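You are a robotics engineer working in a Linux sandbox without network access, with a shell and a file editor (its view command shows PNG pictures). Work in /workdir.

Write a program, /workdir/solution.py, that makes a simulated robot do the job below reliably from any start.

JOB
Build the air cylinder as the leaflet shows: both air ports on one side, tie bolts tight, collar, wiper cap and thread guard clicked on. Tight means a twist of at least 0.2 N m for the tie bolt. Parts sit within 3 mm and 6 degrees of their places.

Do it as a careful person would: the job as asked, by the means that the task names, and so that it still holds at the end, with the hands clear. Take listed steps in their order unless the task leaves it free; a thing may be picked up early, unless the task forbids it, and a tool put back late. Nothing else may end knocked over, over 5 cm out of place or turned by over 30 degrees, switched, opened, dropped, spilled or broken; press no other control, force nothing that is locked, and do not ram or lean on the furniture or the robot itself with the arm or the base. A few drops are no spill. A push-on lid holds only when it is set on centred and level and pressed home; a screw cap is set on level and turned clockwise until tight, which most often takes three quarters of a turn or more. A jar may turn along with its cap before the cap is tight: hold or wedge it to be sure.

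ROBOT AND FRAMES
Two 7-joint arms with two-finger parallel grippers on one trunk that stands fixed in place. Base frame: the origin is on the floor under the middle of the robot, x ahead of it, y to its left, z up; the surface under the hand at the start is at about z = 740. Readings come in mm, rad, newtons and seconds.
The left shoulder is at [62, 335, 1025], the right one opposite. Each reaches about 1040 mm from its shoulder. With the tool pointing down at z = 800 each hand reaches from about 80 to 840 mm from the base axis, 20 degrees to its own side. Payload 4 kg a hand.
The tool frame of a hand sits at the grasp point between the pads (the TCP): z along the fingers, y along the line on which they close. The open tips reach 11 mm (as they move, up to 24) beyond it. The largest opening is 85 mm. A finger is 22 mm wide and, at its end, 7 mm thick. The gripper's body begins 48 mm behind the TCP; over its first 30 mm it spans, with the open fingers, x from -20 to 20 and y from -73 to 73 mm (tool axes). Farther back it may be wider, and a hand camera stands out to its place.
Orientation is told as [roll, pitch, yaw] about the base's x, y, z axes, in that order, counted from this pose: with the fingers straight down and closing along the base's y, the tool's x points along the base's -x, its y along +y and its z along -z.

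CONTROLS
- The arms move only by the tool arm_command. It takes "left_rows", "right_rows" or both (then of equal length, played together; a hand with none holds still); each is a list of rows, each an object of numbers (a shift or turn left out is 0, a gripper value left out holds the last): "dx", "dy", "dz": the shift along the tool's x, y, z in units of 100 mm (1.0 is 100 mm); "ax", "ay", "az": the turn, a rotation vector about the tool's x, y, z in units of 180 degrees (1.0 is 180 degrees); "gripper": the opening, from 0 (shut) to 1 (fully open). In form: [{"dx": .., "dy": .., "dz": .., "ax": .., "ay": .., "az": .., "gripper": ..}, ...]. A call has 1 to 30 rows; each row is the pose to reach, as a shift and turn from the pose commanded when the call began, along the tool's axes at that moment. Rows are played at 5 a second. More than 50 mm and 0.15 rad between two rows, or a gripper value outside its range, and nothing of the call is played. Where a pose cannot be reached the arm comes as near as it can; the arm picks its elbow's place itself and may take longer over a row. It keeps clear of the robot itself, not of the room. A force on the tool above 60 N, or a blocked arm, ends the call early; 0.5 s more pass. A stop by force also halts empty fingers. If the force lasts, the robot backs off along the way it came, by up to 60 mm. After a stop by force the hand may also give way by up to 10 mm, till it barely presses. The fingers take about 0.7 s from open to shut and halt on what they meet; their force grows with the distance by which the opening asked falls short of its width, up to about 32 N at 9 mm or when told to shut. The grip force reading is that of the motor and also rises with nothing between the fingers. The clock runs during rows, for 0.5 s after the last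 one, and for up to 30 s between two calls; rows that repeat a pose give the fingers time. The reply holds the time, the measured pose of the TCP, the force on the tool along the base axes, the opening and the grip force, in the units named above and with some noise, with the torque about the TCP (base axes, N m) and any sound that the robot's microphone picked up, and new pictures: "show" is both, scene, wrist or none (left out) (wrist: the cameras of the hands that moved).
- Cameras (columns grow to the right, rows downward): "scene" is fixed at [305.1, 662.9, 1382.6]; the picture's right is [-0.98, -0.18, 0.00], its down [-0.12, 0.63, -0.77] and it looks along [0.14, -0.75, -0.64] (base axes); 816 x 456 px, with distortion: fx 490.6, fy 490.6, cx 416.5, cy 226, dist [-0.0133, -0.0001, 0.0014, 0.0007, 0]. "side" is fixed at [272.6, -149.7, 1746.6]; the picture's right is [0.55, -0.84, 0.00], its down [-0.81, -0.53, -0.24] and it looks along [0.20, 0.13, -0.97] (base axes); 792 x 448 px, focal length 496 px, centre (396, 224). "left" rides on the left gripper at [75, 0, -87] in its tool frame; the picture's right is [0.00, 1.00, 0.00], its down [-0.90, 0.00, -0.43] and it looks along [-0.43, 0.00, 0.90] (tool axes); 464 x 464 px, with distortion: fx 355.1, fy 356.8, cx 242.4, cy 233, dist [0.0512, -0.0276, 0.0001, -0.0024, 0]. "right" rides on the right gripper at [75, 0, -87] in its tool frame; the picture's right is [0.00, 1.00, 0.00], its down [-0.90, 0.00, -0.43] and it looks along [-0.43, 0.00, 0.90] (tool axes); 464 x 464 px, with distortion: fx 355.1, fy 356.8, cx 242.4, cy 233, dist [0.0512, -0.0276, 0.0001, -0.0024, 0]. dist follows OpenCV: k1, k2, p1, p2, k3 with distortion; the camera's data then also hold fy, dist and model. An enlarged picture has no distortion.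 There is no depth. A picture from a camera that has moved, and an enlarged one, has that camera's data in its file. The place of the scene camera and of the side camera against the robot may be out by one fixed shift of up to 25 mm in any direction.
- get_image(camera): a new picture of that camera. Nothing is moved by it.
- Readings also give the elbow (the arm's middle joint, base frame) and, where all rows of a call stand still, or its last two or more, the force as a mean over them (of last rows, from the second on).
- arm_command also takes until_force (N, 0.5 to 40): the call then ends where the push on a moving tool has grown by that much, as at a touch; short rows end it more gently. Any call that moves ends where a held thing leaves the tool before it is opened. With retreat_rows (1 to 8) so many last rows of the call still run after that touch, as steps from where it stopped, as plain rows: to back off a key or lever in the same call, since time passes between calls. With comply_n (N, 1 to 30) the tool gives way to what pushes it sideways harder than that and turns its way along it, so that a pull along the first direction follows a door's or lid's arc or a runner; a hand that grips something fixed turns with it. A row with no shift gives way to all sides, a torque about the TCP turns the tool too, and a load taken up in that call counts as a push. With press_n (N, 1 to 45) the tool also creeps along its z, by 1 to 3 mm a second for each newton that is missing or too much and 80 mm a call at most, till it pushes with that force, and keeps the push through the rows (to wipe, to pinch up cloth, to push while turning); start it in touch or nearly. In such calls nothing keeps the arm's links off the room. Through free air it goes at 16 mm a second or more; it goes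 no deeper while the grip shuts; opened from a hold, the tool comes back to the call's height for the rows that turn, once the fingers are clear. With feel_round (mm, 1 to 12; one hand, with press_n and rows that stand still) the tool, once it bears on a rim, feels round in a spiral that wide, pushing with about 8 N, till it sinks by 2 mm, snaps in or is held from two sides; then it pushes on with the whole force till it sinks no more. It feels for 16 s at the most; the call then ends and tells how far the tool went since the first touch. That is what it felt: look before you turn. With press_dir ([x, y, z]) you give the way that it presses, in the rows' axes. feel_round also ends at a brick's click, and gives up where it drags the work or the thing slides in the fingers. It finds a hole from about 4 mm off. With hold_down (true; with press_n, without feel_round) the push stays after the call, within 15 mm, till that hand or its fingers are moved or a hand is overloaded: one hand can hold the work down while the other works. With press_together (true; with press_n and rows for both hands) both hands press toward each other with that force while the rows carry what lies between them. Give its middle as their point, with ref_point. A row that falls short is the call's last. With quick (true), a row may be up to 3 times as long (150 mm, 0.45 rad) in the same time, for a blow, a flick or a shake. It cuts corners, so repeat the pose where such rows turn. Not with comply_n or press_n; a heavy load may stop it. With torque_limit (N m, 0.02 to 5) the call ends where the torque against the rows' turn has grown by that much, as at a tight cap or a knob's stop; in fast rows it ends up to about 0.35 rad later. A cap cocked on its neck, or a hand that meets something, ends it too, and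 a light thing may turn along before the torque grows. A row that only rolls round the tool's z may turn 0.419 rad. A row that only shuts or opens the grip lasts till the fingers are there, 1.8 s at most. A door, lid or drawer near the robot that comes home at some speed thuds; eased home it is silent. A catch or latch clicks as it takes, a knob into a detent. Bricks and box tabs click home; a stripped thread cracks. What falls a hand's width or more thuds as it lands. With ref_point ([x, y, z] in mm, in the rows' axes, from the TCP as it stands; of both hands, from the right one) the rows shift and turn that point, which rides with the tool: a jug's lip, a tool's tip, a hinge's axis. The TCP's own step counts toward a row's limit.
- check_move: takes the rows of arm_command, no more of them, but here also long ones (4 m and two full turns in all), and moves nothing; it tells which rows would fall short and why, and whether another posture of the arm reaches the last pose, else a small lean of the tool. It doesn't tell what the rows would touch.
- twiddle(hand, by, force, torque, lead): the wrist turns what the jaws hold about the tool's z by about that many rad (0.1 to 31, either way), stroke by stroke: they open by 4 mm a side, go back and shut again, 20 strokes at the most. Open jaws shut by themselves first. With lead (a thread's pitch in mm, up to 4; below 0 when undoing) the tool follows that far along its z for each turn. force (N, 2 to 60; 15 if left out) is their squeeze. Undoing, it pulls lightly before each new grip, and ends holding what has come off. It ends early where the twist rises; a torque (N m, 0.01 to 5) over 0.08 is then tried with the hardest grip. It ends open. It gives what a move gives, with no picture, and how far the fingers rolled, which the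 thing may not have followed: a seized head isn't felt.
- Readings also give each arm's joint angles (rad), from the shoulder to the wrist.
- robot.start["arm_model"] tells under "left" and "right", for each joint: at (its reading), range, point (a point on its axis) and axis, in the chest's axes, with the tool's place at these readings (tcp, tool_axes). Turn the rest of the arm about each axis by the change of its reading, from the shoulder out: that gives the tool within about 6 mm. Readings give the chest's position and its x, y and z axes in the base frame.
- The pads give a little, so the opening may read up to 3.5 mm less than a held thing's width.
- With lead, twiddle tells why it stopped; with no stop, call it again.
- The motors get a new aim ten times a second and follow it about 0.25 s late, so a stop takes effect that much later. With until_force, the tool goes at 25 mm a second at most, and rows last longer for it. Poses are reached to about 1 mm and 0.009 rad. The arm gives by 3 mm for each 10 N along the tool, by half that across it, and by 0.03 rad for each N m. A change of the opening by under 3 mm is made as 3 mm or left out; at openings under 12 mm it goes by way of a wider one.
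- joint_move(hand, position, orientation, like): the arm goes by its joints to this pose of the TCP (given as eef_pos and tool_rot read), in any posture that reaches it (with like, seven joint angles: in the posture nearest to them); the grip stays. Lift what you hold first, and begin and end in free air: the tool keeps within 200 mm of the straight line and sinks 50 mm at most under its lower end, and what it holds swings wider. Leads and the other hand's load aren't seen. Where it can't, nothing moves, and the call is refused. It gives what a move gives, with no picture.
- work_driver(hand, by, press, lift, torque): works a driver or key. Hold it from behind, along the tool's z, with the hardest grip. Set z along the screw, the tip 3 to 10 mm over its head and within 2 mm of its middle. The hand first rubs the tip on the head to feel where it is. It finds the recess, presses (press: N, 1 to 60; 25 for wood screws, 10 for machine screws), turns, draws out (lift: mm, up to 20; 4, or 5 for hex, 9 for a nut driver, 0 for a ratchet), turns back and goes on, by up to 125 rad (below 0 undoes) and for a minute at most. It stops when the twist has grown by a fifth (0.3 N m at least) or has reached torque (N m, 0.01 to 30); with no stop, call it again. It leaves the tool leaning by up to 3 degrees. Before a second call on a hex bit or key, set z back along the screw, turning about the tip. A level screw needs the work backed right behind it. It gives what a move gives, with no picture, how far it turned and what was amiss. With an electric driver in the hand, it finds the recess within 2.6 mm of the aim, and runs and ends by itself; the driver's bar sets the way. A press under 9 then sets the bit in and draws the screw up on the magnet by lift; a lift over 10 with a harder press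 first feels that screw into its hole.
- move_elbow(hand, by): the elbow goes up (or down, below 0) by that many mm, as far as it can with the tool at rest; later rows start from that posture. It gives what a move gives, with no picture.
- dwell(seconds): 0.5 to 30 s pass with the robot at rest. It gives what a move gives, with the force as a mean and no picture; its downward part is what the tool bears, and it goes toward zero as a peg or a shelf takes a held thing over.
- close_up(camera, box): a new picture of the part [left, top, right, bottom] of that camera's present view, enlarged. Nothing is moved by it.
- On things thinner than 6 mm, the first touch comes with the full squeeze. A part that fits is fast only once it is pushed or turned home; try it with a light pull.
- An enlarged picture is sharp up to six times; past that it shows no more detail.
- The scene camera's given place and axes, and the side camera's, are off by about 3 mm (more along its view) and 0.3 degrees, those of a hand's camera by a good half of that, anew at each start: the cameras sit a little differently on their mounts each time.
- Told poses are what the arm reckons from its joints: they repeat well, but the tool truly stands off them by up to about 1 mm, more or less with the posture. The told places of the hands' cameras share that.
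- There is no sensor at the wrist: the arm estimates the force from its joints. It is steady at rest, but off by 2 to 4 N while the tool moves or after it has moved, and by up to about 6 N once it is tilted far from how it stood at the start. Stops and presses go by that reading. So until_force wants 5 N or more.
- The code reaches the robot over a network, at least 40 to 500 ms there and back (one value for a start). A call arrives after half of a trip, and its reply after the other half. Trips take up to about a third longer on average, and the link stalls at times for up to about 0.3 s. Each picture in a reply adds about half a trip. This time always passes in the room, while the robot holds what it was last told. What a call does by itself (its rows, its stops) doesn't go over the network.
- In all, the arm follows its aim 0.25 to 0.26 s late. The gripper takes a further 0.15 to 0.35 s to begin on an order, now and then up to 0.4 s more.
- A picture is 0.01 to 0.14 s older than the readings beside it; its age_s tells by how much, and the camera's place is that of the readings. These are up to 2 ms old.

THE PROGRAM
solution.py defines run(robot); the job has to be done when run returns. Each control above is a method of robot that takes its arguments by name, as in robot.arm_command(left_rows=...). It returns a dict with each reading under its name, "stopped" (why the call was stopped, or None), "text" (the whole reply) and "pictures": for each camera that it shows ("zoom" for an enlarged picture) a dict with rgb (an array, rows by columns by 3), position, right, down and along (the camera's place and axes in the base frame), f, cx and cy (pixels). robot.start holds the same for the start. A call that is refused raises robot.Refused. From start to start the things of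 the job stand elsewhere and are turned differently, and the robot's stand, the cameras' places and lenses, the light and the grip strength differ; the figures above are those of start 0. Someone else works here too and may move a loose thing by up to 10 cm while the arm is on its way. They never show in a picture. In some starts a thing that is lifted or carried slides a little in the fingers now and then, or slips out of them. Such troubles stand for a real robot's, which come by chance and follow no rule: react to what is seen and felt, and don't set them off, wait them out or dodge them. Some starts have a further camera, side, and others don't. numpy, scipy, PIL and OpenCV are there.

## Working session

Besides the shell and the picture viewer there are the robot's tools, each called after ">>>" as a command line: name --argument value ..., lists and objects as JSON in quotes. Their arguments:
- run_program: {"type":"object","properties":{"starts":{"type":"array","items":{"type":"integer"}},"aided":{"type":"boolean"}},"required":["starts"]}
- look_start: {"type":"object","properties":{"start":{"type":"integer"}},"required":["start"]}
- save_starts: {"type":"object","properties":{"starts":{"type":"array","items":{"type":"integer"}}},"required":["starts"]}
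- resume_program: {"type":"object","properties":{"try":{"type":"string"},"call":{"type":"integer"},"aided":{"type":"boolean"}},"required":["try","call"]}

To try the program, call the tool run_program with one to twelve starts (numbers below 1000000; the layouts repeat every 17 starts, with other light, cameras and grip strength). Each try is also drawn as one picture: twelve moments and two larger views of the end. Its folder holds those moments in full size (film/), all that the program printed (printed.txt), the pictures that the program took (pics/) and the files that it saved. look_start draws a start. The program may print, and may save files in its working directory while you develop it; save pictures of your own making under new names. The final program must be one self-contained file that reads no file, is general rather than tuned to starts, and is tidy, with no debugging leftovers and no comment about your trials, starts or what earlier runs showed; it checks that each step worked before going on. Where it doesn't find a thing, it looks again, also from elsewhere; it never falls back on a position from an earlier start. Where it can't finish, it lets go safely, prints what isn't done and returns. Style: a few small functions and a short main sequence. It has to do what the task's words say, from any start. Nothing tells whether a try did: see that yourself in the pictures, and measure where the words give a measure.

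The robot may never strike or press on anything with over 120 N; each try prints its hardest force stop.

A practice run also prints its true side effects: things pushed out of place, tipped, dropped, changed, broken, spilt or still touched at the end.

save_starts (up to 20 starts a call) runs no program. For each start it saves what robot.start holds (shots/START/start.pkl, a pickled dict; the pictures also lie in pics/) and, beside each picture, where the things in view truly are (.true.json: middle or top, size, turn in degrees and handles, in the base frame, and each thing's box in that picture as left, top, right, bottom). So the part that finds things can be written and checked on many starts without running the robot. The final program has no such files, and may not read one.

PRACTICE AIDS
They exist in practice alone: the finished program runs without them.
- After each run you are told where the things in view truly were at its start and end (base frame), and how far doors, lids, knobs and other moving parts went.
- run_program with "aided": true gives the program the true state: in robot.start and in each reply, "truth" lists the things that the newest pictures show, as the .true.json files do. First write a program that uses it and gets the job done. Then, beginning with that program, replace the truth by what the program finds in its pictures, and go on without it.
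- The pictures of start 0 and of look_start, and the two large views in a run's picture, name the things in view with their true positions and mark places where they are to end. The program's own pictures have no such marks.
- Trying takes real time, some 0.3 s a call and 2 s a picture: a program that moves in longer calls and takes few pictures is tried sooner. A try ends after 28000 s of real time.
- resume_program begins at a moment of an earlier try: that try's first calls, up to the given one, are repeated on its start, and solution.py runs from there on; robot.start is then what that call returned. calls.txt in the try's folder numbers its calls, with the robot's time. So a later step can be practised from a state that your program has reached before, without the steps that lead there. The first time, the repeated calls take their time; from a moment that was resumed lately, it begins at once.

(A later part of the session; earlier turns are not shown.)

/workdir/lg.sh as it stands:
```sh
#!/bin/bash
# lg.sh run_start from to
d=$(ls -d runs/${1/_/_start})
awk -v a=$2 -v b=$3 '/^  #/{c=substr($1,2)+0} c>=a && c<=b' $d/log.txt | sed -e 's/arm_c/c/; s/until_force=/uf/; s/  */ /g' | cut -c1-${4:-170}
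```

>>> run_program --starts '[200,201,202,203,204,205,208,211]' --aided true

```text
start 200: the program ran to its end; ended at 1126 s after 409 calls; force stops 0; side effects: none; picture: runs/058_start200/film.png
truly, at the start (base frame, mm): cylinder base middle [529.0, 18.0, 762.0], turned -76.0 degrees; barrel seal middle [665.0, -40.0, 755.0], turned -90.0 degrees; bumper ring middle [557.0, -108.0, 744.0], turned 36.0 degrees; piston rod middle [823.0, -310.0, 828.0], turned 9.0 degrees; piston seal middle [406.0, 201.0, 744.0], turned -171.0 degrees; guide ring middle [461.0, -395.0, 745.0], turned 147.0 degrees; magnet ring middle [510.0, 197.0, 744.0], turned 31.0 degrees; piston seal middle [416.0, 47.0, 744.0], turned 139.0 degrees; piston disc middle [746.0, -235.0, 744.0], turned -107.0 degrees; cylinder barrel middle [490.0, 322.0, 788.0], turned 81.0 degrees; stepped seal middle [620.0, 305.0, 745.0], turned 109.0 degrees; cylinder head middle [568.0, -279.0, 759.0], turned 133.0 degrees; guide bush middle [595.0, 196.0, 753.0], turned -56.0 degrees; tie bolt middle [666.0, -111.0, 826.0], turned -90.0 degrees; tie bolt middle [666.0, -167.0, 826.0], turned -90.0 degrees; tie bolt middle [666.0, -223.0, 826.0], turned -90.0 degrees
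truly, at the end (base frame, mm): cylinder base middle [528.0, 18.0, 762.0], turned -76.0 degrees; barrel seal middle [536.0, 20.0, 776.0], turned -124.0 degrees; bumper ring middle [557.0, -108.0, 744.0], turned 36.0 degrees; piston rod middle [823.0, -310.0, 828.0], turned 9.0 degrees; piston seal middle [406.0, 201.0, 744.0], turned -171.0 degrees; guide ring middle [461.0, -395.0, 745.0], turned 147.0 degrees; magnet ring middle [510.0, 197.0, 744.0], turned 31.0 degrees; piston seal middle [416.0, 47.0, 744.0], turned 139.0 degrees; piston disc middle [746.0, -235.0, 744.0], turned -107.0 degrees; cylinder barrel middle [490.0, 322.0, 788.0], turned 81.0 degrees; stepped seal middle [620.0, 305.0, 745.0], turned 109.0 degrees; cylinder head middle [568.0, -279.0, 759.0], turned 133.0 degrees; guide bush middle [595.0, 196.0, 753.0], turned -56.0 degrees; tie bolt middle [666.0, -111.0, 826.0], turned -90.0 degrees; tie bolt middle [666.0, -167.0, 826.0], turned -90.0 degrees; tie bolt middle [666.0, -223.0, 826.0], turned -90.0 degrees
DROP barrel seal [-9. -3.  0.] [528.  17. 960.]
[1#135] Trouble: the barrel seal is not home
[1#202] Trouble: the barrel seal is not home
[1#246] Trouble: no arm can bring the barrel seal to the cylinder
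[1#299] Trouble: the barrel seal is not home
[1#343] Trouble: no arm can bring the barrel seal to the cylinder
[2#406] Not done: mount the bumper ring; mount the piston rod; mount the piston seal; mount the gu
MB 390 t 1126.3 real 449 calls 409

start 201: the program ran to its end; ended at 920 s after 357 calls; force stops 0; side effects: none; picture: runs/058_start201/film.png
truly, at the start (base frame, mm): cylinder base middle [439.0, 54.0, 762.0], turned -91.0 degrees; barrel seal middle [565.0, -40.0, 755.0], turned -90.0 degrees; bumper ring middle [329.0, 21.0, 744.0], turned 67.0 degrees; piston rod middle [305.0, -250.0, 828.0], turned -81.0 degrees; piston seal middle [497.0, -89.0, 744.0], turned 93.0 degrees; guide ring middle [676.0, -219.0, 745.0], turned 137.0 degrees; magnet ring middle [468.0, 269.0, 744.0], turned -135.0 degrees; piston seal middle [540.0, 37.0, 744.0], turned 50.0 degrees; piston disc middle [416.0, -58.0, 744.0], turned 12.0 degrees; cylinder barrel middle [348.0, 254.0, 788.0], turned -74.0 degrees; stepped seal middle [571.0, 133.0, 745.0], turned -150.0 degrees; cylinder head middle [432.0, -257.0, 759.0], turned -83.0 degrees; guide bush middle [299.0, 131.0, 753.0], turned -132.0 degrees; tie bolt middle [566.0, -111.0, 826.0], turned -90.0 degrees; tie bolt middle [566.0, -167.0, 826.0], turned -90.0 degrees; tie bolt middle [566.0, -223.0, 826.0], turned -90.0 degrees
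truly, at the end (base frame, mm): cylinder base middle [440.0, 54.0, 762.0], turned -91.0 degrees; barrel seal middle [448.0, 55.0, 778.0], turned -95.0 degrees; bumper ring middle [329.0, 21.0, 744.0], turned 67.0 degrees; piston rod middle [305.0, -250.0, 828.0], turned -81.0 degrees; piston seal middle [497.0, -89.0, 744.0], turned 93.0 degrees; guide ring middle [676.0, -219.0, 745.0], turned 137.0 degrees; magnet ring middle [468.0, 269.0, 744.0], turned -135.0 degrees; piston seal middle [540.0, 37.0, 744.0], turned 50.0 degrees; piston disc middle [416.0, -58.0, 744.0], turned 12.0 degrees; cylinder barrel middle [348.0, 254.0, 788.0], turned -74.0 degrees; stepped seal middle [571.0, 133.0, 745.0], turned -150.0 degrees; cylinder head middle [432.0, -257.0, 759.0], turned -83.0 degrees; guide bush middle [299.0, 131.0, 753.0], turned -132.0 degrees; tie bolt middle [566.0, -111.0, 826.0], turned -90.0 degrees; tie bolt middle [566.0, -167.0, 826.0], turned -90.0 degrees; tie bolt middle [566.0, -223.0, 826.0], turned -90.0 degrees
DROP barrel seal [ 7. 11.  0.] [455.  66. 960.]
[1#80] Trouble: the barrel seal is not seen in the fingers
[1#155] Trouble: the barrel seal is not home
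[1#199] Trouble: no arm can bring the barrel seal to the cylinder
[1#267] Trouble: the barrel seal is not home
[1#311] Trouble: no arm can bring the barrel seal to the cylinder
[2#354] Not done: mount the bumper ring; mount the piston rod; mount the piston seal; mount the gu
MB 383 t 920.1 real 368 calls 357

start 202: the program ran to its end; ended at 588 s after 221 calls; force stops 0; side effects: none; picture: runs/058_start202/film.png
truly, at the start (base frame, mm): cylinder base middle [551.0, 29.0, 762.0], turned -90.0 degrees; barrel seal middle [715.0, -90.0, 755.0], turned -90.0 degrees; bumper ring middle [505.0, 153.0, 744.0], turned 32.0 degrees; piston rod middle [495.0, -227.0, 828.0], turned -156.0 degrees; piston seal middle [616.0, -88.0, 744.0], turned 160.0 degrees; guide ring middle [468.0, -379.0, 745.0], turned 161.0 degrees; magnet ring middle [657.0, 100.0, 744.0], turned -80.0 degrees; piston seal middle [644.0, 16.0, 744.0], turned 105.0 degrees; piston disc middle [724.0, 17.0, 744.0], turned 5.0 degrees; cylinder barrel middle [556.0, 233.0, 788.0], turned -12.0 degrees; stepped seal middle [422.0, 178.0, 745.0], turned -37.0 degrees; cylinder head middle [584.0, -333.0, 759.0], turned -100.0 degrees; guide bush middle [656.0, 161.0, 753.0], turned -60.0 degrees; tie bolt middle [716.0, -161.0, 826.0], turned -90.0 degrees; tie bolt middle [716.0, -217.0, 826.0], turned -90.0 degrees; tie bolt middle [716.0, -273.0, 826.0], turned -90.0 degrees
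truly, at the end (base frame, mm): cylinder base middle [551.0, 29.0, 762.0], turned -90.0 degrees; barrel seal middle [559.0, 30.0, 776.0], turned -135.0 degrees; bumper ring middle [505.0, 153.0, 744.0], turned 32.0 degrees; piston rod middle [495.0, -227.0, 828.0], turned -156.0 degrees; piston seal middle [616.0, -88.0, 744.0], turned 160.0 degrees; guide ring middle [468.0, -379.0, 745.0], turned 161.0 degrees; magnet ring middle [657.0, 100.0, 744.0], turned -80.0 degrees; piston seal middle [644.0, 16.0, 744.0], turned 105.0 degrees; piston disc middle [724.0, 17.0, 744.0], turned 5.0 degrees; cylinder barrel middle [556.0, 233.0, 788.0], turned -12.0 degrees; stepped seal middle [422.0, 178.0, 745.0], turned -37.0 degrees; cylinder head middle [584.0, -333.0, 759.0], turned -100.0 degrees; guide bush middle [656.0, 161.0, 753.0], turned -60.0 degrees; tie bolt middle [716.0, -161.0, 826.0], turned -90.0 degrees; tie bolt middle [716.0, -217.0, 826.0], turned -90.0 degrees; tie bolt middle [716.0, -273.0, 826.0], turned -90.0 degrees
DROP barrel seal [ -5. -21.   0.] [554.   8. 960.]
[1#88] Trouble: the barrel seal is not seen in the fingers
[2#218] Not done: mount the bumper ring; mount the piston rod; mount the piston seal; mount the gu
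MB 382 t 588.0 real 236 calls 221

start 203: the program ran to its end; ended at 1586 s after 511 calls; force stops 0; side effects: none; picture: runs/058_start203/film.png
truly, at the start (base frame, mm): cylinder base middle [557.0, -6.0, 762.0], turned 179.0 degrees; barrel seal middle [665.0, -90.0, 755.0], turned -90.0 degrees; bumper ring middle [710.0, 132.0, 744.0], turned -137.0 degrees; piston rod middle [810.0, -404.0, 756.0], turned 81.0 degrees; piston seal middle [539.0, 122.0, 744.0], turned -74.0 degrees; guide ring middle [545.0, -179.0, 745.0], turned 94.0 degrees; magnet ring middle [635.0, 116.0, 744.0], turned -174.0 degrees; piston seal middle [445.0, -102.0, 744.0], turned -143.0 degrees; piston disc middle [406.0, -313.0, 744.0], turned 63.0 degrees; cylinder barrel middle [699.0, 29.0, 788.0], turned -76.0 degrees; stepped seal middle [447.0, 124.0, 745.0], turned 79.0 degrees; cylinder head middle [523.0, -320.0, 759.0], turned -115.0 degrees; guide bush middle [376.0, -8.0, 753.0], turned 178.0 degrees; tie bolt middle [666.0, -161.0, 826.0], turned -90.0 degrees; tie bolt middle [666.0, -217.0, 826.0], turned -90.0 degrees; tie bolt middle [666.0, -273.0, 826.0], turned -90.0 degrees
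truly, at the end (base frame, mm): cylinder base middle [557.0, -6.0, 762.0], turned 179.0 degrees; barrel seal middle [557.0, -13.0, 776.0], turned 131.0 degrees; bumper ring middle [710.0, 132.0, 744.0], turned -137.0 degrees; piston rod middle [810.0, -404.0, 756.0], turned 81.0 degrees; piston seal middle [539.0, 122.0, 744.0], turned -74.0 degrees; guide ring middle [545.0, -179.0, 745.0], turned 94.0 degrees; magnet ring middle [635.0, 116.0, 744.0], turned -174.0 degrees; piston seal middle [445.0, -102.0, 744.0], turned -143.0 degrees; piston disc middle [406.0, -313.0, 744.0], turned 63.0 degrees; cylinder barrel middle [699.0, 29.0, 788.0], turned -76.0 degrees; stepped seal middle [447.0, 124.0, 745.0], turned 79.0 degrees; cylinder head middle [523.0, -320.0, 759.0], turned -115.0 degrees; guide bush middle [376.0, -8.0, 753.0], turned 178.0 degrees; tie bolt middle [666.0, -161.0, 826.0], turned -90.0 degrees; tie bolt middle [666.0, -217.0, 826.0], turned -90.0 degrees; tie bolt middle [666.0, -273.0, 826.0], turned -90.0 degrees
DROP barrel seal [-7.  7.  0.] [550.  -8. 960.]
[1#146] Trouble: the barrel seal is not home
[1#213] Trouble: the barrel seal is not home
[1#257] Trouble: no arm can bring the barrel seal to the cylinder
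[1#324] Trouble: the barrel seal is not home
[1#368] Trouble: no arm can bring the barrel seal to the cylinder
[1#421] Trouble: the barrel seal is not home
[1#465] Trouble: no arm can bring the barrel seal to the cylinder
[2#508] Not done: mount the bumper ring; mount the piston rod; mount the piston seal; mount the gu
MB 385 t 1585.9 real 629 calls 511

start 204: the program ran to its end; ended at 410 s after 159 calls; force stops 0; side effects: none; picture: runs/058_start204/film.png
truly, at the start (base frame, mm): cylinder base middle [439.0, 129.0, 762.0], turned -89.0 degrees; barrel seal middle [565.0, -40.0, 755.0], turned -90.0 degrees; bumper ring middle [342.0, 76.0, 744.0], turned -72.0 degrees; piston rod middle [309.0, -172.0, 828.0], turned -171.0 degrees; piston seal middle [372.0, -254.0, 744.0], turned -135.0 degrees; guide ring middle [477.0, -140.0, 745.0], turned -15.0 degrees; magnet ring middle [317.0, 264.0, 744.0], turned 68.0 degrees; piston seal middle [393.0, -172.0, 744.0], turned 82.0 degrees; piston disc middle [365.0, -69.0, 744.0], turned -164.0 degrees; cylinder barrel middle [508.0, 306.0, 788.0], turned 102.0 degrees; stepped seal middle [560.0, 150.0, 745.0], turned 162.0 degrees; cylinder head middle [414.0, -362.0, 759.0], turned 96.0 degrees; guide bush middle [652.0, -257.0, 753.0], turned 63.0 degrees; tie bolt middle [566.0, -111.0, 826.0], turned -90.0 degrees; tie bolt middle [566.0, -167.0, 826.0], turned -90.0 degrees; tie bolt middle [566.0, -223.0, 826.0], turned -90.0 degrees
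truly, at the end (base frame, mm): cylinder base middle [439.0, 129.0, 762.0], turned -89.0 degrees; barrel seal middle [447.0, 136.0, 780.0], turned -29.0 degrees; bumper ring middle [342.0, 76.0, 744.0], turned -72.0 degrees; piston rod middle [309.0, -172.0, 828.0], turned -171.0 degrees; piston seal middle [372.0, -254.0, 744.0], turned -135.0 degrees; guide ring middle [477.0, -140.0, 745.0], turned -15.0 degrees; magnet ring middle [317.0, 264.0, 744.0], turned 68.0 degrees; piston seal middle [393.0, -172.0, 744.0], turned 82.0 degrees; piston disc middle [365.0, -69.0, 744.0], turned -164.0 degrees; cylinder barrel middle [508.0, 306.0, 788.0], turned 102.0 degrees; stepped seal middle [560.0, 150.0, 745.0], turned 162.0 degrees; cylinder head middle [414.0, -362.0, 759.0], turned 96.0 degrees; guide bush middle [652.0, -257.0, 753.0], turned 63.0 degrees; tie bolt middle [566.0, -111.0, 826.0], turned -90.0 degrees; tie bolt middle [566.0, -167.0, 826.0], turned -90.0 degrees; tie bolt middle [566.0, -223.0, 826.0], turned -90.0 degrees
DROP barrel seal [0. 0. 0.] [448. 128. 960.]
[1#80] Trouble: the barrel seal is not seen in the fingers
[2#156] Not done: mount the bumper ring; mount the piston rod; mount the piston seal; mount the gu
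MB 384 t 409.9 real 176 calls 159

start 205: the program ran to its end; ended at 306 s after 114 calls; force stops 0; side effects: none; picture: runs/058_start205/film.png
truly, at the start (base frame, mm): cylinder base middle [443.0, 56.0, 762.0], turned -93.0 degrees; barrel seal middle [565.0, -40.0, 755.0], turned -90.0 degrees; bumper ring middle [445.0, 288.0, 744.0], turned -57.0 degrees; piston rod middle [734.0, -277.0, 828.0], turned 149.0 degrees; piston seal middle [304.0, -208.0, 744.0], turned -150.0 degrees; guide ring middle [454.0, -122.0, 745.0], turned -133.0 degrees; magnet ring middle [427.0, 171.0, 744.0], turned 165.0 degrees; piston seal middle [316.0, -46.0, 744.0], turned 158.0 degrees; piston disc middle [347.0, 59.0, 744.0], turned -172.0 degrees; cylinder barrel middle [588.0, 57.0, 788.0], turned -100.0 degrees; stepped seal middle [585.0, 157.0, 745.0], turned -107.0 degrees; cylinder head middle [421.0, -221.0, 759.0], turned -81.0 degrees; guide bush middle [489.0, -336.0, 753.0], turned -67.0 degrees; tie bolt middle [566.0, -111.0, 826.0], turned -90.0 degrees; tie bolt middle [566.0, -167.0, 826.0], turned -90.0 degrees; tie bolt middle [566.0, -223.0, 826.0], turned -90.0 degrees
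truly, at the end (base frame, mm): cylinder base middle [443.0, 56.0, 762.0], turned -93.0 degrees; barrel seal middle [448.0, 55.0, 779.0], turned -109.0 degrees; bumper ring middle [445.0, 288.0, 744.0], turned -57.0 degrees; piston rod middle [734.0, -277.0, 828.0], turned 149.0 degrees; piston seal middle [304.0, -208.0, 744.0], turned -150.0 degrees; guide ring middle [454.0, -122.0, 745.0], turned -133.0 degrees; magnet ring middle [427.0, 171.0, 744.0], turned 165.0 degrees; piston seal middle [316.0, -46.0, 744.0], turned 158.0 degrees; piston disc middle [347.0, 59.0, 744.0], turned -172.0 degrees; cylinder barrel middle [588.0, 57.0, 788.0], turned -100.0 degrees; stepped seal middle [585.0, 157.0, 745.0], turned -107.0 degrees; cylinder head middle [421.0, -221.0, 759.0], turned -81.0 degrees; guide bush middle [489.0, -336.0, 753.0], turned -67.0 degrees; tie bolt middle [566.0, -111.0, 826.0], turned -90.0 degrees; tie bolt middle [566.0, -167.0, 826.0], turned -90.0 degrees; tie bolt middle [566.0, -223.0, 826.0], turned -90.0 degrees
DROP barrel seal [-13.  -0.   0.] [439.  55. 961.]
[2#111] Not done: mount the bumper ring; mount the piston rod; mount the piston seal; mount the gu
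MB 377 t 305.9 real 126 calls 114

start 208: the program ran to its end; ended at 730 s after 264 calls; force stops 0; side effects: none; picture: runs/058_start208/film.png
truly, at the start (base frame, mm): cylinder base middle [511.0, 95.0, 762.0], turned -87.0 degrees; barrel seal middle [565.0, -40.0, 755.0], turned -90.0 degrees; bumper ring middle [408.0, 100.0, 744.0], turned 74.0 degrees; piston rod middle [652.0, -382.0, 828.0], turned -77.0 degrees; piston seal middle [443.0, -246.0, 744.0], turned -174.0 degrees; guide ring middle [708.0, -248.0, 745.0], turned -53.0 degrees; magnet ring middle [384.0, 309.0, 744.0], turned -19.0 degrees; piston seal middle [360.0, -102.0, 744.0], turned 129.0 degrees; piston disc middle [619.0, -42.0, 744.0], turned -139.0 degrees; cylinder barrel middle [455.0, -39.0, 788.0], turned 113.0 degrees; stepped seal middle [488.0, 236.0, 745.0], turned -136.0 degrees; cylinder head middle [337.0, -360.0, 759.0], turned -37.0 degrees; guide bush middle [388.0, -179.0, 753.0], turned -98.0 degrees; tie bolt middle [566.0, -111.0, 826.0], turned -90.0 degrees; tie bolt middle [566.0, -167.0, 826.0], turned -90.0 degrees; tie bolt middle [566.0, -223.0, 826.0], turned -90.0 degrees
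truly, at the end (base frame, mm): cylinder base middle [511.0, 95.0, 762.0], turned -87.0 degrees; barrel seal middle [519.0, 94.0, 779.0], turned -38.0 degrees; bumper ring middle [408.0, 100.0, 744.0], turned 74.0 degrees; piston rod middle [652.0, -382.0, 828.0], turned -77.0 degrees; piston seal middle [443.0, -246.0, 744.0], turned -174.0 degrees; guide ring middle [708.0, -248.0, 745.0], turned -53.0 degrees; magnet ring middle [384.0, 309.0, 744.0], turned -19.0 degrees; piston seal middle [360.0, -102.0, 744.0], turned 129.0 degrees; piston disc middle [619.0, -42.0, 744.0], turned -139.0 degrees; cylinder barrel middle [455.0, -39.0, 788.0], turned 113.0 degrees; stepped seal middle [488.0, 236.0, 745.0], turned -136.0 degrees; cylinder head middle [337.0, -360.0, 759.0], turned -37.0 degrees; guide bush middle [388.0, -179.0, 753.0], turned -98.0 degrees; tie bolt middle [566.0, -111.0, 826.0], turned -90.0 degrees; tie bolt middle [566.0, -167.0, 826.0], turned -90.0 degrees; tie bolt middle [566.0, -223.0, 826.0], turned -90.0 degrees
DROP barrel seal [2. 1. 0.] [521.  96. 960.]
[1#95] Trouble: the barrel seal is not seen on the cylinder
[1#165] Trouble: the barrel seal is not home
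[1#211] Trouble: no arm can bring the barrel seal to the cylinder
[2#261] Not done: mount the bumper ring; mount the piston rod; mount the piston seal; mount the gu
MB 383 t 729.9 real 292 calls 264

start 211: the program ran to its end; ended at 1464 s after 564 calls; force stops 0; side effects: none; picture: runs/058_start211/film.png
truly, at the start (base frame, mm): cylinder base middle [623.0, -25.0, 762.0], turned 171.0 degrees; barrel seal middle [715.0, -140.0, 755.0], turned -90.0 degrees; bumper ring middle [465.0, -130.0, 744.0], turned 85.0 degrees; piston rod middle [492.0, -518.0, 828.0], turned 138.0 degrees; piston seal middle [505.0, 38.0, 744.0], turned 45.0 degrees; guide ring middle [574.0, -188.0, 745.0], turned 134.0 degrees; magnet ring middle [649.0, 180.0, 744.0], turned -76.0 degrees; piston seal middle [661.0, -139.0, 744.0], turned -95.0 degrees; piston disc middle [515.0, 125.0, 744.0], turned -92.0 degrees; cylinder barrel middle [750.0, 185.0, 788.0], turned 44.0 degrees; stepped seal middle [640.0, 95.0, 745.0], turned 109.0 degrees; cylinder head middle [630.0, -446.0, 759.0], turned -70.0 degrees; guide bush middle [623.0, -315.0, 753.0], turned 179.0 degrees; tie bolt middle [716.0, -211.0, 826.0], turned -90.0 degrees; tie bolt middle [716.0, -267.0, 826.0], turned -90.0 degrees; tie bolt middle [716.0, -323.0, 826.0], turned -90.0 degrees
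truly, at the end (base frame, mm): cylinder base middle [547.0, -53.0, 762.0], turned 170.0 degrees; barrel seal middle [544.0, -63.0, 779.0], turned 123.0 degrees; bumper ring middle [465.0, -130.0, 744.0], turned 85.0 degrees; piston rod middle [492.0, -518.0, 828.0], turned 138.0 degrees; piston seal middle [505.0, 38.0, 744.0], turned 45.0 degrees; guide ring middle [574.0, -188.0, 745.0], turned 134.0 degrees; magnet ring middle [649.0, 180.0, 744.0], turned -76.0 degrees; piston seal middle [661.0, -139.0, 744.0], turned -95.0 degrees; piston disc middle [515.0, 125.0, 744.0], turned -92.0 degrees; cylinder barrel middle [750.0, 185.0, 788.0], turned 44.0 degrees; stepped seal middle [640.0, 95.0, 745.0], turned 109.0 degrees; cylinder head middle [630.0, -446.0, 759.0], turned -70.0 degrees; guide bush middle [623.0, -315.0, 753.0], turned 179.0 degrees; tie bolt middle [716.0, -211.0, 826.0], turned -90.0 degrees; tie bolt middle [716.0, -267.0, 826.0], turned -90.0 degrees; tie bolt middle [716.0, -323.0, 826.0], turned -90.0 degrees
DROP barrel seal [-10.  -6.   0.] [535. -68. 960.]
[1#127] Trouble: the barrel seal is not seen on the cylinder
[1#171] Trouble: no arm can bring the barrel seal to the cylinder
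[1#215] Trouble: no arm can bring the barrel seal to the cylinder
[1#259] Trouble: no arm can bring the barrel seal to the cylinder
[1#303] Trouble: no arm can bring the barrel seal to the cylinder
[1#367] Trouble: the barrel seal is not seen on the cylinder
[1#411] Trouble: no arm can bring the barrel seal to the cylinder
[1#455] Trouble: no arm can bring the barrel seal to the cylinder
[1#499] Trouble: no arm can bring the barrel seal to the cylinder
[1#561] Trouble: the barrel seal is not home
[1#561] Not done: mount the barrel seal; mount the bumper ring; mount the piston rod; mount the pi
MB 392 t 1464.1 real 607 calls 564
```

```bash
cd /workdir && for s in 204 205 208 201; do echo "--- $s"; ./lg.sh 058_$s 60 999 150 | grep -v "survey" | awk '/^ #/{c=$1} /^(<<|>>|!!)|judged|press_n|fit barrel/{print c,$0}' | sed 's/array//g' | tail -32; done
```

```text
--- 204
#63 >> pick barrel seal [565.95 -40.99 753.7 ] left cost 0.8 lean 0.0 rise 0
#67  fit barrel seal [564.8 -40.15 753.18] moved [-1.15 0.85 -0.52] rot [ 0. -0. 0.] score 0.69 col 0.50 vis 0.92
#72 >> put goal [447.34 128.26 774. ] entry 785
#75 !! DROP barrel seal [0.32 0.15 0. ] [447.57 128.43 960.47]
#79 >> measure_load 
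#80  fit barrel seal [447.02 128.38 786.87] moved [ -0.35 -0.13 -10.3 ] rot [-8.7 -2.1 45.2] score 0.17 col 0.12 vis 0.69
#80  fit barrel seal [446.77 127.69 785.45] moved [ -0.6 -0.82 -11.72] rot [-9.6 -2. 45.1] score 0.18 col 0.12 vis 0.69
#80 !! Trouble: the barrel seal is not seen in the fingers
#110 >> inspect 
#114  fit barrel seal [451.12 131.35 781.8 ] moved [ 2.64 1.97 -2.7 ] rot [ 1.5 0.7 -170.1] score 0.55 col 0.58 vis 0.66
#114  fit barrel seal [452.44 131.13 780.9 ] moved [ 0.22 1.63 -3.38] rot [ 4.3 -4.9 -142.9] score 0.60 col 0.41 vis 0.62
#121  fit barrel seal [446.94 131.73 772.55] moved [-1.08 2.57 -2.95] rot [ 4.8 0.6 167.8] score 0.27 col 0.09 vis 0.61
#121  fit barrel seal [449.86 141.97 775.19] moved [-0.25 -0.09 -0.08] rot [ 3.3 -1.9 -94. ] score 0.57 col 0.40 vis 0.58
#121 << inspect (([3.61, 2.69, 7.8 ]), ([1.5, 0.7, 9.5]))
#121  judged 0.32 dz 10.3 col 0.71 vis 0.65
#127 >> inspect 
#132  fit barrel seal [444.92 130.48 778.38] moved [-1.61 2.36 -0.12] rot [ -5.3 -3.2 -179. ] score 0.71 col 0.66 vis 0.63
#132  fit barrel seal [445.3 131.09 778.47] moved [ 0.57 2.07 -2.81] rot [-7.1 -1.9 94.8] score 0.77 col 0.57 vis 0.58
#137  fit barrel seal [443.06 130.92 774.74] moved [-3.85 1.57 -2.26] rot [ -4. -2.8 163.3] score 0.63 col 0.57 vis 0.60
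#137  fit barrel seal [446.28 132.5 777.56] moved [0.57 1.34 2.28] rot [-7. -2.2 91.8] score 0.81 col 0.73 vis 0.63
#137 << inspect (([-1.33, 3.94, 3.56]), ([ -7. , -2.2, -88.6]))
#137  judged 0.23 dz 1.3 col 0.61 vis 0.69
#137 >> press_home 
#143  #143 c l t369.4 n9 press_n=33 p[444.0, 125.3, 796.6] F[-7.4, 4.0, 33.1] w52.0
#146 >> inspect 
#151  fit barrel seal [444.85 128.11 782.76] moved [-1.94 0.64 1.26] rot [ -3.2 0.4 175.8] score 0.61 col 0.43 vis 0.70
#151  fit barrel seal [446.01 131.91 780.03] moved [ 1.02 3.23 -4.25] rot [ -6.8 -0.7 108.8] score 0.69 col 0.44 vis 0.65
#156  fit barrel seal [444.95 132.81 774.34] moved [-2.34 3.23 -2.66] rot [ -3.4 2.8 165.8] score 0.60 col 0.44 vis 0.67
#156  fit barrel seal [448.43 135.76 775.03] moved [-1.56 -0.32 -0.25] rot [ 2.3 -2.1 -94.5] score 0.57 col 0.41 vis 0.55
#156 << inspect (([-2.44, 4.03, 0.34]), ([ -3.4, 2.8, -14.6]))
#156  judged 0.21 dz 10.3 col 0.47 vis 0.68
#156 !! Not done: mount the bumper ring; mount the piston rod; mount the piston seal; mount the guide ring; mount the magnet ring; mount the piston seal; m
--- 205
#63 >> pick barrel seal [562.96 -41.09 753.7 ] left cost 0.6 lean 0.0 rise 0
#67  fit barrel seal [564.67 -40.48 753.69] moved [ 1.71 0.61 -0.01] rot [ 0. -0. -0.] score 0.67 col 0.49 vis 0.97
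#72 >> put goal [451. 55.08 774. ] entry 785
#75 !! DROP barrel seal [-12.62 -0.29 0. ] [438.65 55.13 960.99]
#79 >> measure_load 
#80  fit barrel seal [451.27 54.49 788.64] moved [ 0.32 -0.94 -8.35] rot [ -0.9 11.7 -18.1] score 0.34 col 0.24 vis 0.68
#80  fit barrel seal [451.05 54.33 788.14] moved [ 0.1 -1.1 -8.85] rot [ -1.1 12.4 -18.2] score 0.34 col 0.24 vis 0.68
#80 << load [-0.31 0.94 32.45] world tilt [ -1.1 12.4 -18.2]
#85 >> inspect 
#90  fit barrel seal [449.2 54.21 790.45] moved [-1.73 -0.78 1.45] rot [ 4.3 -6.5 171.7] score 0.44 col 0.42 vis 0.67
#90  fit barrel seal [447.69 53.8 786.05] moved [ 0.19 -1.62 1.78] rot [ 8.5 0. -46.4] score 0.37 col 0.42 vis 0.68
#95  fit barrel seal [448.07 55.36 786.78] moved [-2.07 0.82 3.78] rot [ -10.1 -5. -178.3] score 0.18 col 0.11 vis 0.67
#95  fit barrel seal [438.28 51.9 779.98] moved [-1.06 -1.14 1.71] rot [ 3.1 -3.6 -2.2] score 0.51 col 0.59 vis 0.66
#95 << inspect (([-12.26, -3.34, 5.98]), ([ 3.1, -3.6, -179.4]))
#95  judged 0.18 dz 4.3 col 0.55 vis 0.62
#101 >> inspect 
#106  fit barrel seal [449.67 54.79 778.14] moved [-1.76 -0.56 -0.36] rot [ -0.4 -8.4 167.1] score 0.59 col 0.52 vis 0.51
#106  fit barrel seal [448.7 54.58 778.21] moved [-2.13 -0.17 -3.07] rot [ 1.2 -6.6 -128.4] score 0.71 col 0.50 vis 0.55
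#111  fit barrel seal [447.84 56.6 775.89] moved [-1.96 1.33 -1.11] rot [ -0.2 -4.5 -165. ] score 0.70 col 0.80 vis 0.64
#111 << inspect (([-2.66, 1.83, 1.89]), ([-0.2, -4.5, 17.8]))
#111  judged 0.28 dz 3.0 col 0.66 vis 0.71
#111 !! Not done: mount the bumper ring; mount the piston rod; mount the piston seal; mount the guide ring; mount the magnet ring; mount the piston seal; m
--- 208
#160  fit barrel seal [520.68 86.73 771.19] moved [ 0.75 1.89 -1.09] rot [-4.7 -0.6 88.1] score 0.49 col 0.49 vis 0.58
#165  fit barrel seal [521.31 91.29 781.36] moved [ 1.39 -3.66 1.36] rot [ 7.3 -1.1 178. ] score 0.68 col 0.48 vis 0.64
#165  fit barrel seal [523.96 94.35 783.04] moved [-2.45 -3.6 -4.23] rot [ -1. -7. -156.3] score 0.53 col 0.38 vis 0.55
#165 << inspect (([ 2.19, -4.36, 7.36]), ([ 7.3, -1.1, -5.2]))
#165  judged 0.18 dz -1.7 col 0.49 vis 0.59
#165 !! Trouble: the barrel seal is not home
#188 >> inspect 
#192  fit barrel seal [519.3 91.45 776.73] moved [ 0.2 -3.13 1.23] rot [ 3.2 1.3 -177. ] score 0.62 col 0.49 vis 0.76
#192  fit barrel seal [518.75 90.09 777.47] moved [ 0.85 -2.7 2.2 ] rot [ 4.8 -1.9 -135.7] score 0.67 col 0.60 vis 0.78
#199  fit barrel seal [521.27 91.06 780.75] moved [ 1.29 -3.8 0.75] rot [ 7.4 -1. -176.5] score 0.68 col 0.42 vis 0.63
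#199  fit barrel seal [524.21 94.33 782.99] moved [-2.58 -3.83 -4.28] rot [ -0.3 -6.8 -149.2] score 0.49 col 0.38 vis 0.54
#199 << inspect (([-0.44, -5.47, 3.47]), ([ 4.8, -1.9, 41.1]))
#199  judged 0.28 dz 1.3 col 0.63 vis 0.79
#211 << identify barrel seal near [519. 90. 779.] views 3 score 0.43 (([520.06, 87.74, 778.31]), ([-0.03, -0.08, 1. ])) 3s
#211 << best_plan cost inf 0s
#211 << plan_aside barrel seal cost inf None 1s
#211 !! Trouble: no arm can bring the barrel seal to the cylinder
#234 >> inspect 
#238  fit barrel seal [519.4 91.32 776.66] moved [ 0.16 -3.23 1.16] rot [ 3.2 1.6 -177. ] score 0.62 col 0.48 vis 0.75
#238  fit barrel seal [518.82 89.91 777.43] moved [ 0.78 -2.84 2.15] rot [ 4.8 -1.8 -135.7] score 0.66 col 0.60 vis 0.78
#245  fit barrel seal [521.35 91.41 781.38] moved [ 1.36 -3.57 1.38] rot [ 7.3 -1.1 177.3] score 0.66 col 0.40 vis 0.64
#245  fit barrel seal [520.84 90.6 780.49] moved [-0.94 -2.58 -3.79] rot [ 6.8 -0.8 -132.2] score 0.66 col 0.38 vis 0.63
#245 << inspect (([-0.36, -5.76, 3.43]), ([ 4.8, -1.8, 41.1]))
#245  judged 0.27 dz 1.3 col 0.63 vis 0.79
#251 >> inspect 
#256  fit barrel seal [519.02 93.74 774.66] moved [-0.65 -1.08 -0.84] rot [ -3.3 3.9 -176.5] score 0.57 col 0.51 vis 0.52
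#256  fit barrel seal [520.46 97.28 771.72] moved [-0.7 0.05 -0.56] rot [ 7.9 4. -89.5] score 0.67 col 0.45 vis 0.68
#261  fit barrel seal [518.89 94.37 776.3 ] moved [ 0.06 -1.32 -0.7 ] rot [ 3.7 -2.2 -172.8] score 0.62 col 0.46 vis 0.58
#261  fit barrel seal [518.55 94.88 775. ] moved [-1.18 -0.81 -3.28] rot [ 9.7 -1.7 -87. ] score 0.60 col 0.39 vis 0.44
#261 << inspect (([-0.04, -1.42, 2.3 ]), ([ 3.7, -2.2, 4. ]))
#261  judged 0.28 dz -1.7 col 0.55 vis 0.78
#261 !! Not done: mount the bumper ring; mount the piston rod; mount the piston seal; mount the guide ring; mount the magnet ring; mount the piston seal; m
--- 201
#247 >> press_home 
#253  #253 c r t661.6 n9 press_n=39 p[449.8, 57.0, 793.9] F[-4.9, -6.0, 39.5] w58.8
#257 >> inspect 
#262  fit barrel seal [450.56 56.45 778.18] moved [ 3.28 2.04 -0.32] rot [ -4.6 5.4 168.1] score 0.75 col 0.73 vis 0.63
#267  fit barrel seal [445.71 56.05 773.57] moved [-1.82 0.99 -1.93] rot [ -0.3 6.3 168.5] score 0.63 col 0.60 vis 0.82
#267  fit barrel seal [450.77 57.11 778.49] moved [2.64 0.56 3.22] rot [-4.7 5.8 1.2] score 0.80 col 0.80 vis 0.82
#267 << inspect (([3.74, 2.86, 4.49]), ([ -4.7, 5.8, -177.6]))
#267  judged 0.34 dz 1.3 col 0.69 vis 0.83
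#267 !! Trouble: the barrel seal is not home
#290 >> inspect 
#294  fit barrel seal [450.41 56.24 778.41] moved [ 3.08 1.91 -0.09] rot [ -4.7 5.4 174.9] score 0.75 col 0.63 vis 0.62
#294  fit barrel seal [450.41 56.5 778.17] moved [ 0.98 0.98 -0.11] rot [-4.8 5.7 45. ] score 0.75 col 0.76 vis 0.62
#299  fit barrel seal [446. 56.15 773.32] moved [-1.78 1.04 -2.18] rot [ -0.1 6.4 165.1] score 0.63 col 0.61 vis 0.80
#299  fit barrel seal [450.97 57.22 778.16] moved [1.99 0.61 2.88] rot [-4.7 5.8 45.4] score 0.81 col 0.79 vis 0.81
#299 << inspect (([3.69, 2.91, 4.16]), ([ -4.7, 5.8, -133.3]))
#299  judged 0.30 dz 1.3 col 0.58 vis 0.78
#311 << identify barrel seal near [451. 57. 780.] views 3 score 0.46 (([450.35, 57.72, 777.08]), ([0.12, 0. , 0.99])) 2s
#311 << best_plan cost inf 0s
#311 << plan_aside barrel seal cost inf None 1s
#311 !! Trouble: no arm can bring the barrel seal to the cylinder
#334 >> inspect 
#338  fit barrel seal [447.43 56.75 776.29] moved [ 0.45 1.91 -2.21] rot [ 0.8 -0.6 -167.3] score 0.48 col 0.42 vis 0.73
#338  fit barrel seal [450.35 56.62 778.55] moved [0.97 0.58 0.27] rot [-4.9 5.7 45.4] score 0.74 col 0.77 vis 0.64
#343  fit barrel seal [445.85 56.17 774.1 ] moved [-1.79 1.12 -1.4 ] rot [ -0.2 3.5 177.9] score 0.62 col 0.54 vis 0.77
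#343  fit barrel seal [450.92 57.15 778.17] moved [2.38 0.6 2.89] rot [-4.7 5.7 1.3] score 0.81 col 0.80 vis 0.81
#343 << inspect (([3.78, 2.9 , 4.17]), ([ -4.7, 5.7, -177.5]))
#343  judged 0.32 dz 1.3 col 0.66 vis 0.82
#349 >> inspect 
#354  fit barrel seal [447.64 54.58 776.63] moved [ 0.26 0.89 -0.37] rot [ -2.6 3.7 -179.5] score 0.75 col 0.82 vis 0.66
#354 << inspect (([0.46, 0.19, 2.63]), ([-2.6, 3.7, 1.7]))
#354  judged 0.28 dz 3.0 col 0.67 vis 0.71
#354 !! Not done: mount the bumper ring; mount the piston rod; mount the piston seal; mount the guide ring; mount the magnet ring; mount the piston seal; m
```

```bash
cd /workdir && ./lg.sh 058_205 96 101 150 | grep -v fit; ./lg.sh 058_208 246 251 150| grep -v fit; ./lg.sh 058_201 344 349 150| grep -v fit; ./lg.sh 058_204 122 127 150| grep -v fit; echo; for d in runs/04[79]_* runs/05[27]_*; do awk '/^==== step 1 /{f=1} /^==== step 2 /{f=0} f&&/^<< inspect/{l=$0} END{print FILENAME, l}' $d/log.txt | sed 's/array//g; s/runs.//; s/.log.txt//'; done
```

```text
 #96 c l t256.9 n4 p[462.6, 11.3, 973.7] F[-2.6, 0.1, -1.3] w85.1
 #97 joint l t259.1 n0 p[446.9, 54.3, 970.9] F[-2.6, 1.6, -0.3] w85.1
 #98 c l t266.2 n5 uf12 p[446.7, 54.3, 816.9] F[-1.8, -0.6, 0.9] w85.1
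 #99 c l t269.3 n12 uf6 p[447.4, 54.4, 786.5] F[-1.4, 0.0, -0.3] w85.1
 #100 c l t272.0 n10 uf6 p[463.4, 57.9, 788.3] F[-4.8, -2.1, 2.1] w85.6
 #101 c l t273.8 n5 p[464.3, 59.1, 812.1] F[-3.2, -0.6, -2.5] w85.1
>> inspect 
 #246 c l t671.5 n4 p[550.4, 127.1, 973.8] F[0.3, 0.2, -1.1] w85.3
 #247 joint l t674.2 n0 p[518.9, 98.5, 970.6] F[-1.0, 1.9, -0.5] w85.3
 #248 c l t681.4 n5 uf12 p[519.1, 98.9, 816.9] F[0.1, 0.3, 0.6] w85.3
 #249 c l t684.6 n12 uf6 p[519.3, 99.4, 786.2] F[-0.5, -0.2, 1.3] w85.3
 #250 c l t686.8 n7 uf6 p[520.0, 109.9, 787.9] F[-0.3, -3.2, 1.9] w85.3
 #251 c l t688.6 n5 p[520.2, 109.9, 811.7] F[1.0, 0.9, -1.8] w85.3
>> inspect 
 #344 c r t873.5 n4 p[491.4, 54.0, 974.2] F[0.3, 0.9, -1.4] w85.2
 #345 joint r t880.4 n0 p[444.0, 51.3, 970.7] F[1.0, 0.6, -2.4] w85.2
 #346 c r t887.5 n5 uf12 p[443.7, 51.5, 816.9] F[1.1, -0.1, -0.1] w85.2
 #347 c r t890.6 n12 uf6 p[444.0, 51.7, 786.6] F[1.5, 0.4, 0.3] w85.2
 #348 c r t892.5 n6 uf6 p[436.0, 46.0, 787.6] F[3.6, 1.3, 0.0] w85.2
 #349 c r t894.2 n5 p[435.9, 45.8, 812.0] F[1.1, 0.0, -1.5] w85.2
>> inspect 
 #122 c l t308.1 n4 p[491.5, 140.1, 973.7] F[-0.7, 3.4, -1.9] w85.3
 #123 joint l t311.8 n0 p[444.0, 126.2, 970.6] F[-2.7, 1.1, -0.5] w85.3
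 #124 c l t318.8 n5 uf12 p[444.0, 125.9, 817.0] F[-1.2, 0.8, 0.7] w85.3
 #125 c l t321.8 n12 uf6 p[444.0, 125.9, 786.3] F[-2.7, 0.8, 1.2] w85.3
 #126 c l t323.7 n6 uf6 p[436.7, 120.6, 786.6] F[-3.1, 1.1, 0.1] w85.3
 #127 c l t325.3 n5 p[435.9, 120.3, 812.0] F[-2.5, 0.2, -0.6] w85.3
>> inspect 

047_start100 << inspect (([-0.23, -0.64,  1.48]), ([-0.5, -0.1,  0.1]))
047_start101 << inspect (([ 0.45, -0.59,  1.02]), ([-0.3, -0.1,  0.1]))
047_start102 << inspect (([-0.42, -0.02,  0.96]), ([-0.5, -0.1,  0.2]))
047_start103 << inspect (([0.64, 0.02, 0.77]), ([ 0. , -0.3, -0.1]))
047_start104 << inspect (([-0.21, -0.62,  1.27]), ([-0.4, -0.2,  0.1]))
047_start105 << inspect (([ 0.19, -1.35,  1.1 ]), ([-0.3, -0.4, -0.2]))
047_start106 << inspect (([-0.43, -0.06,  0.53]), ([-0.8, -0.1,  0.5]))
047_start108 << inspect (([ 0.25, -0.51,  1.02]), ([-0.2, -0.1, -0.2]))
049_start107 << inspect (([ 0.15, -0.93,  1.09]), ([-0.5, -0.3, -0.1]))
049_start109 << inspect (([-0.62, -0.61,  1.2 ]), ([-0.4, -0.2,  0.5]))
049_start110 << inspect (([-0.16, -0.73,  0.35]), ([-0.3, -0.4, -0.3]))
049_start111 << inspect (([-0.48, -0.1 ,  0.22]), ([-1.8,  1. ,  0.2]))
049_start112 << inspect (([-0.67, -0.35,  0.86]), ([-0.3, -0.1,  0.4]))
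049_start113 << inspect (([-0.01,  0.09, -0.  ]), ([-2.4,  0.9,  0.7]))
049_start114 << inspect (([ 0.33, -0.77,  1.24]), ([-0.3, -0.1,  0.1]))
049_start115 << inspect (([-0.07, -0.9 ,  1.5 ]), ([-0.3,  0. , -0.1]))
049_start116 << inspect (([ 0.27, -0.17,  1.21]), ([ 0.1, -0.3,  0.1]))
049_start117 << inspect (([-0.3 , -0.88,  0.94]), ([-0.5, -0.3,  0. ]))
049_start118 << inspect (([ 0.31, -0.36,  0.59]), ([-0.2, -0.2,  0.3]))
049_start119 << inspect (([-0.62, -0.26,  0.38]), ([-0.4,  0.2, -0.2]))
052_start200 << inspect (([-0.36, -1.  ,  0.99]), ([-0.4, -0.1, -0.4]))
052_start201 << inspect (([ 0.12, -0.05,  1.2 ]), ([ 0.2, -0.4,  0.1]))
052_start202 << inspect (([ 0.41, -1.14,  1.08]), ([-0.4, -0. ,  0. ]))
052_start203 << inspect (([-0.06, -0.62,  1.26]), ([-0.4, -0.2, -0.1]))
052_start204 << inspect None
052_start205 << inspect (([-0.52, -0.33, -1.37]), ([-1.2, -2.1,  0.7]))
052_start206 << inspect (([-0.36, -0.57,  0.86]), ([-0.4, -0.1, -0. ]))
052_start207 << inspect (([-0.2 , -1.2 ,  1.17]), ([-0.2, -0.3,  0.1]))
057_start208 << inspect (([-6.36, -8.44, -2.32]), ([  -3. ,    1.2, -138.3]))
057_start209 << inspect (([ 0.45, -0.79,  1.07]), ([-0.2, -0.2,  0.1]))
057_start210 << inspect (([ 0.17, -0.4 ,  0.9 ]), ([-0.3,  0. , -0.2]))
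057_start211 << inspect None
057_start212 << inspect (([0.4 , 0.22, 1.27]), ([ 0.2, -0.5,  0.2]))
057_start213 << inspect (([-0.21, -0.  ,  0.62]), ([-0.9, -0. ,  0.1]))
057_start214 << inspect (([ 0.27, -0.77,  1.2 ]), ([-0.3, -0.1, -0.2]))
057_start215 << inspect (([-0.36, -0.35,  0.45]), ([-1.9,  0.5,  0.2]))
```

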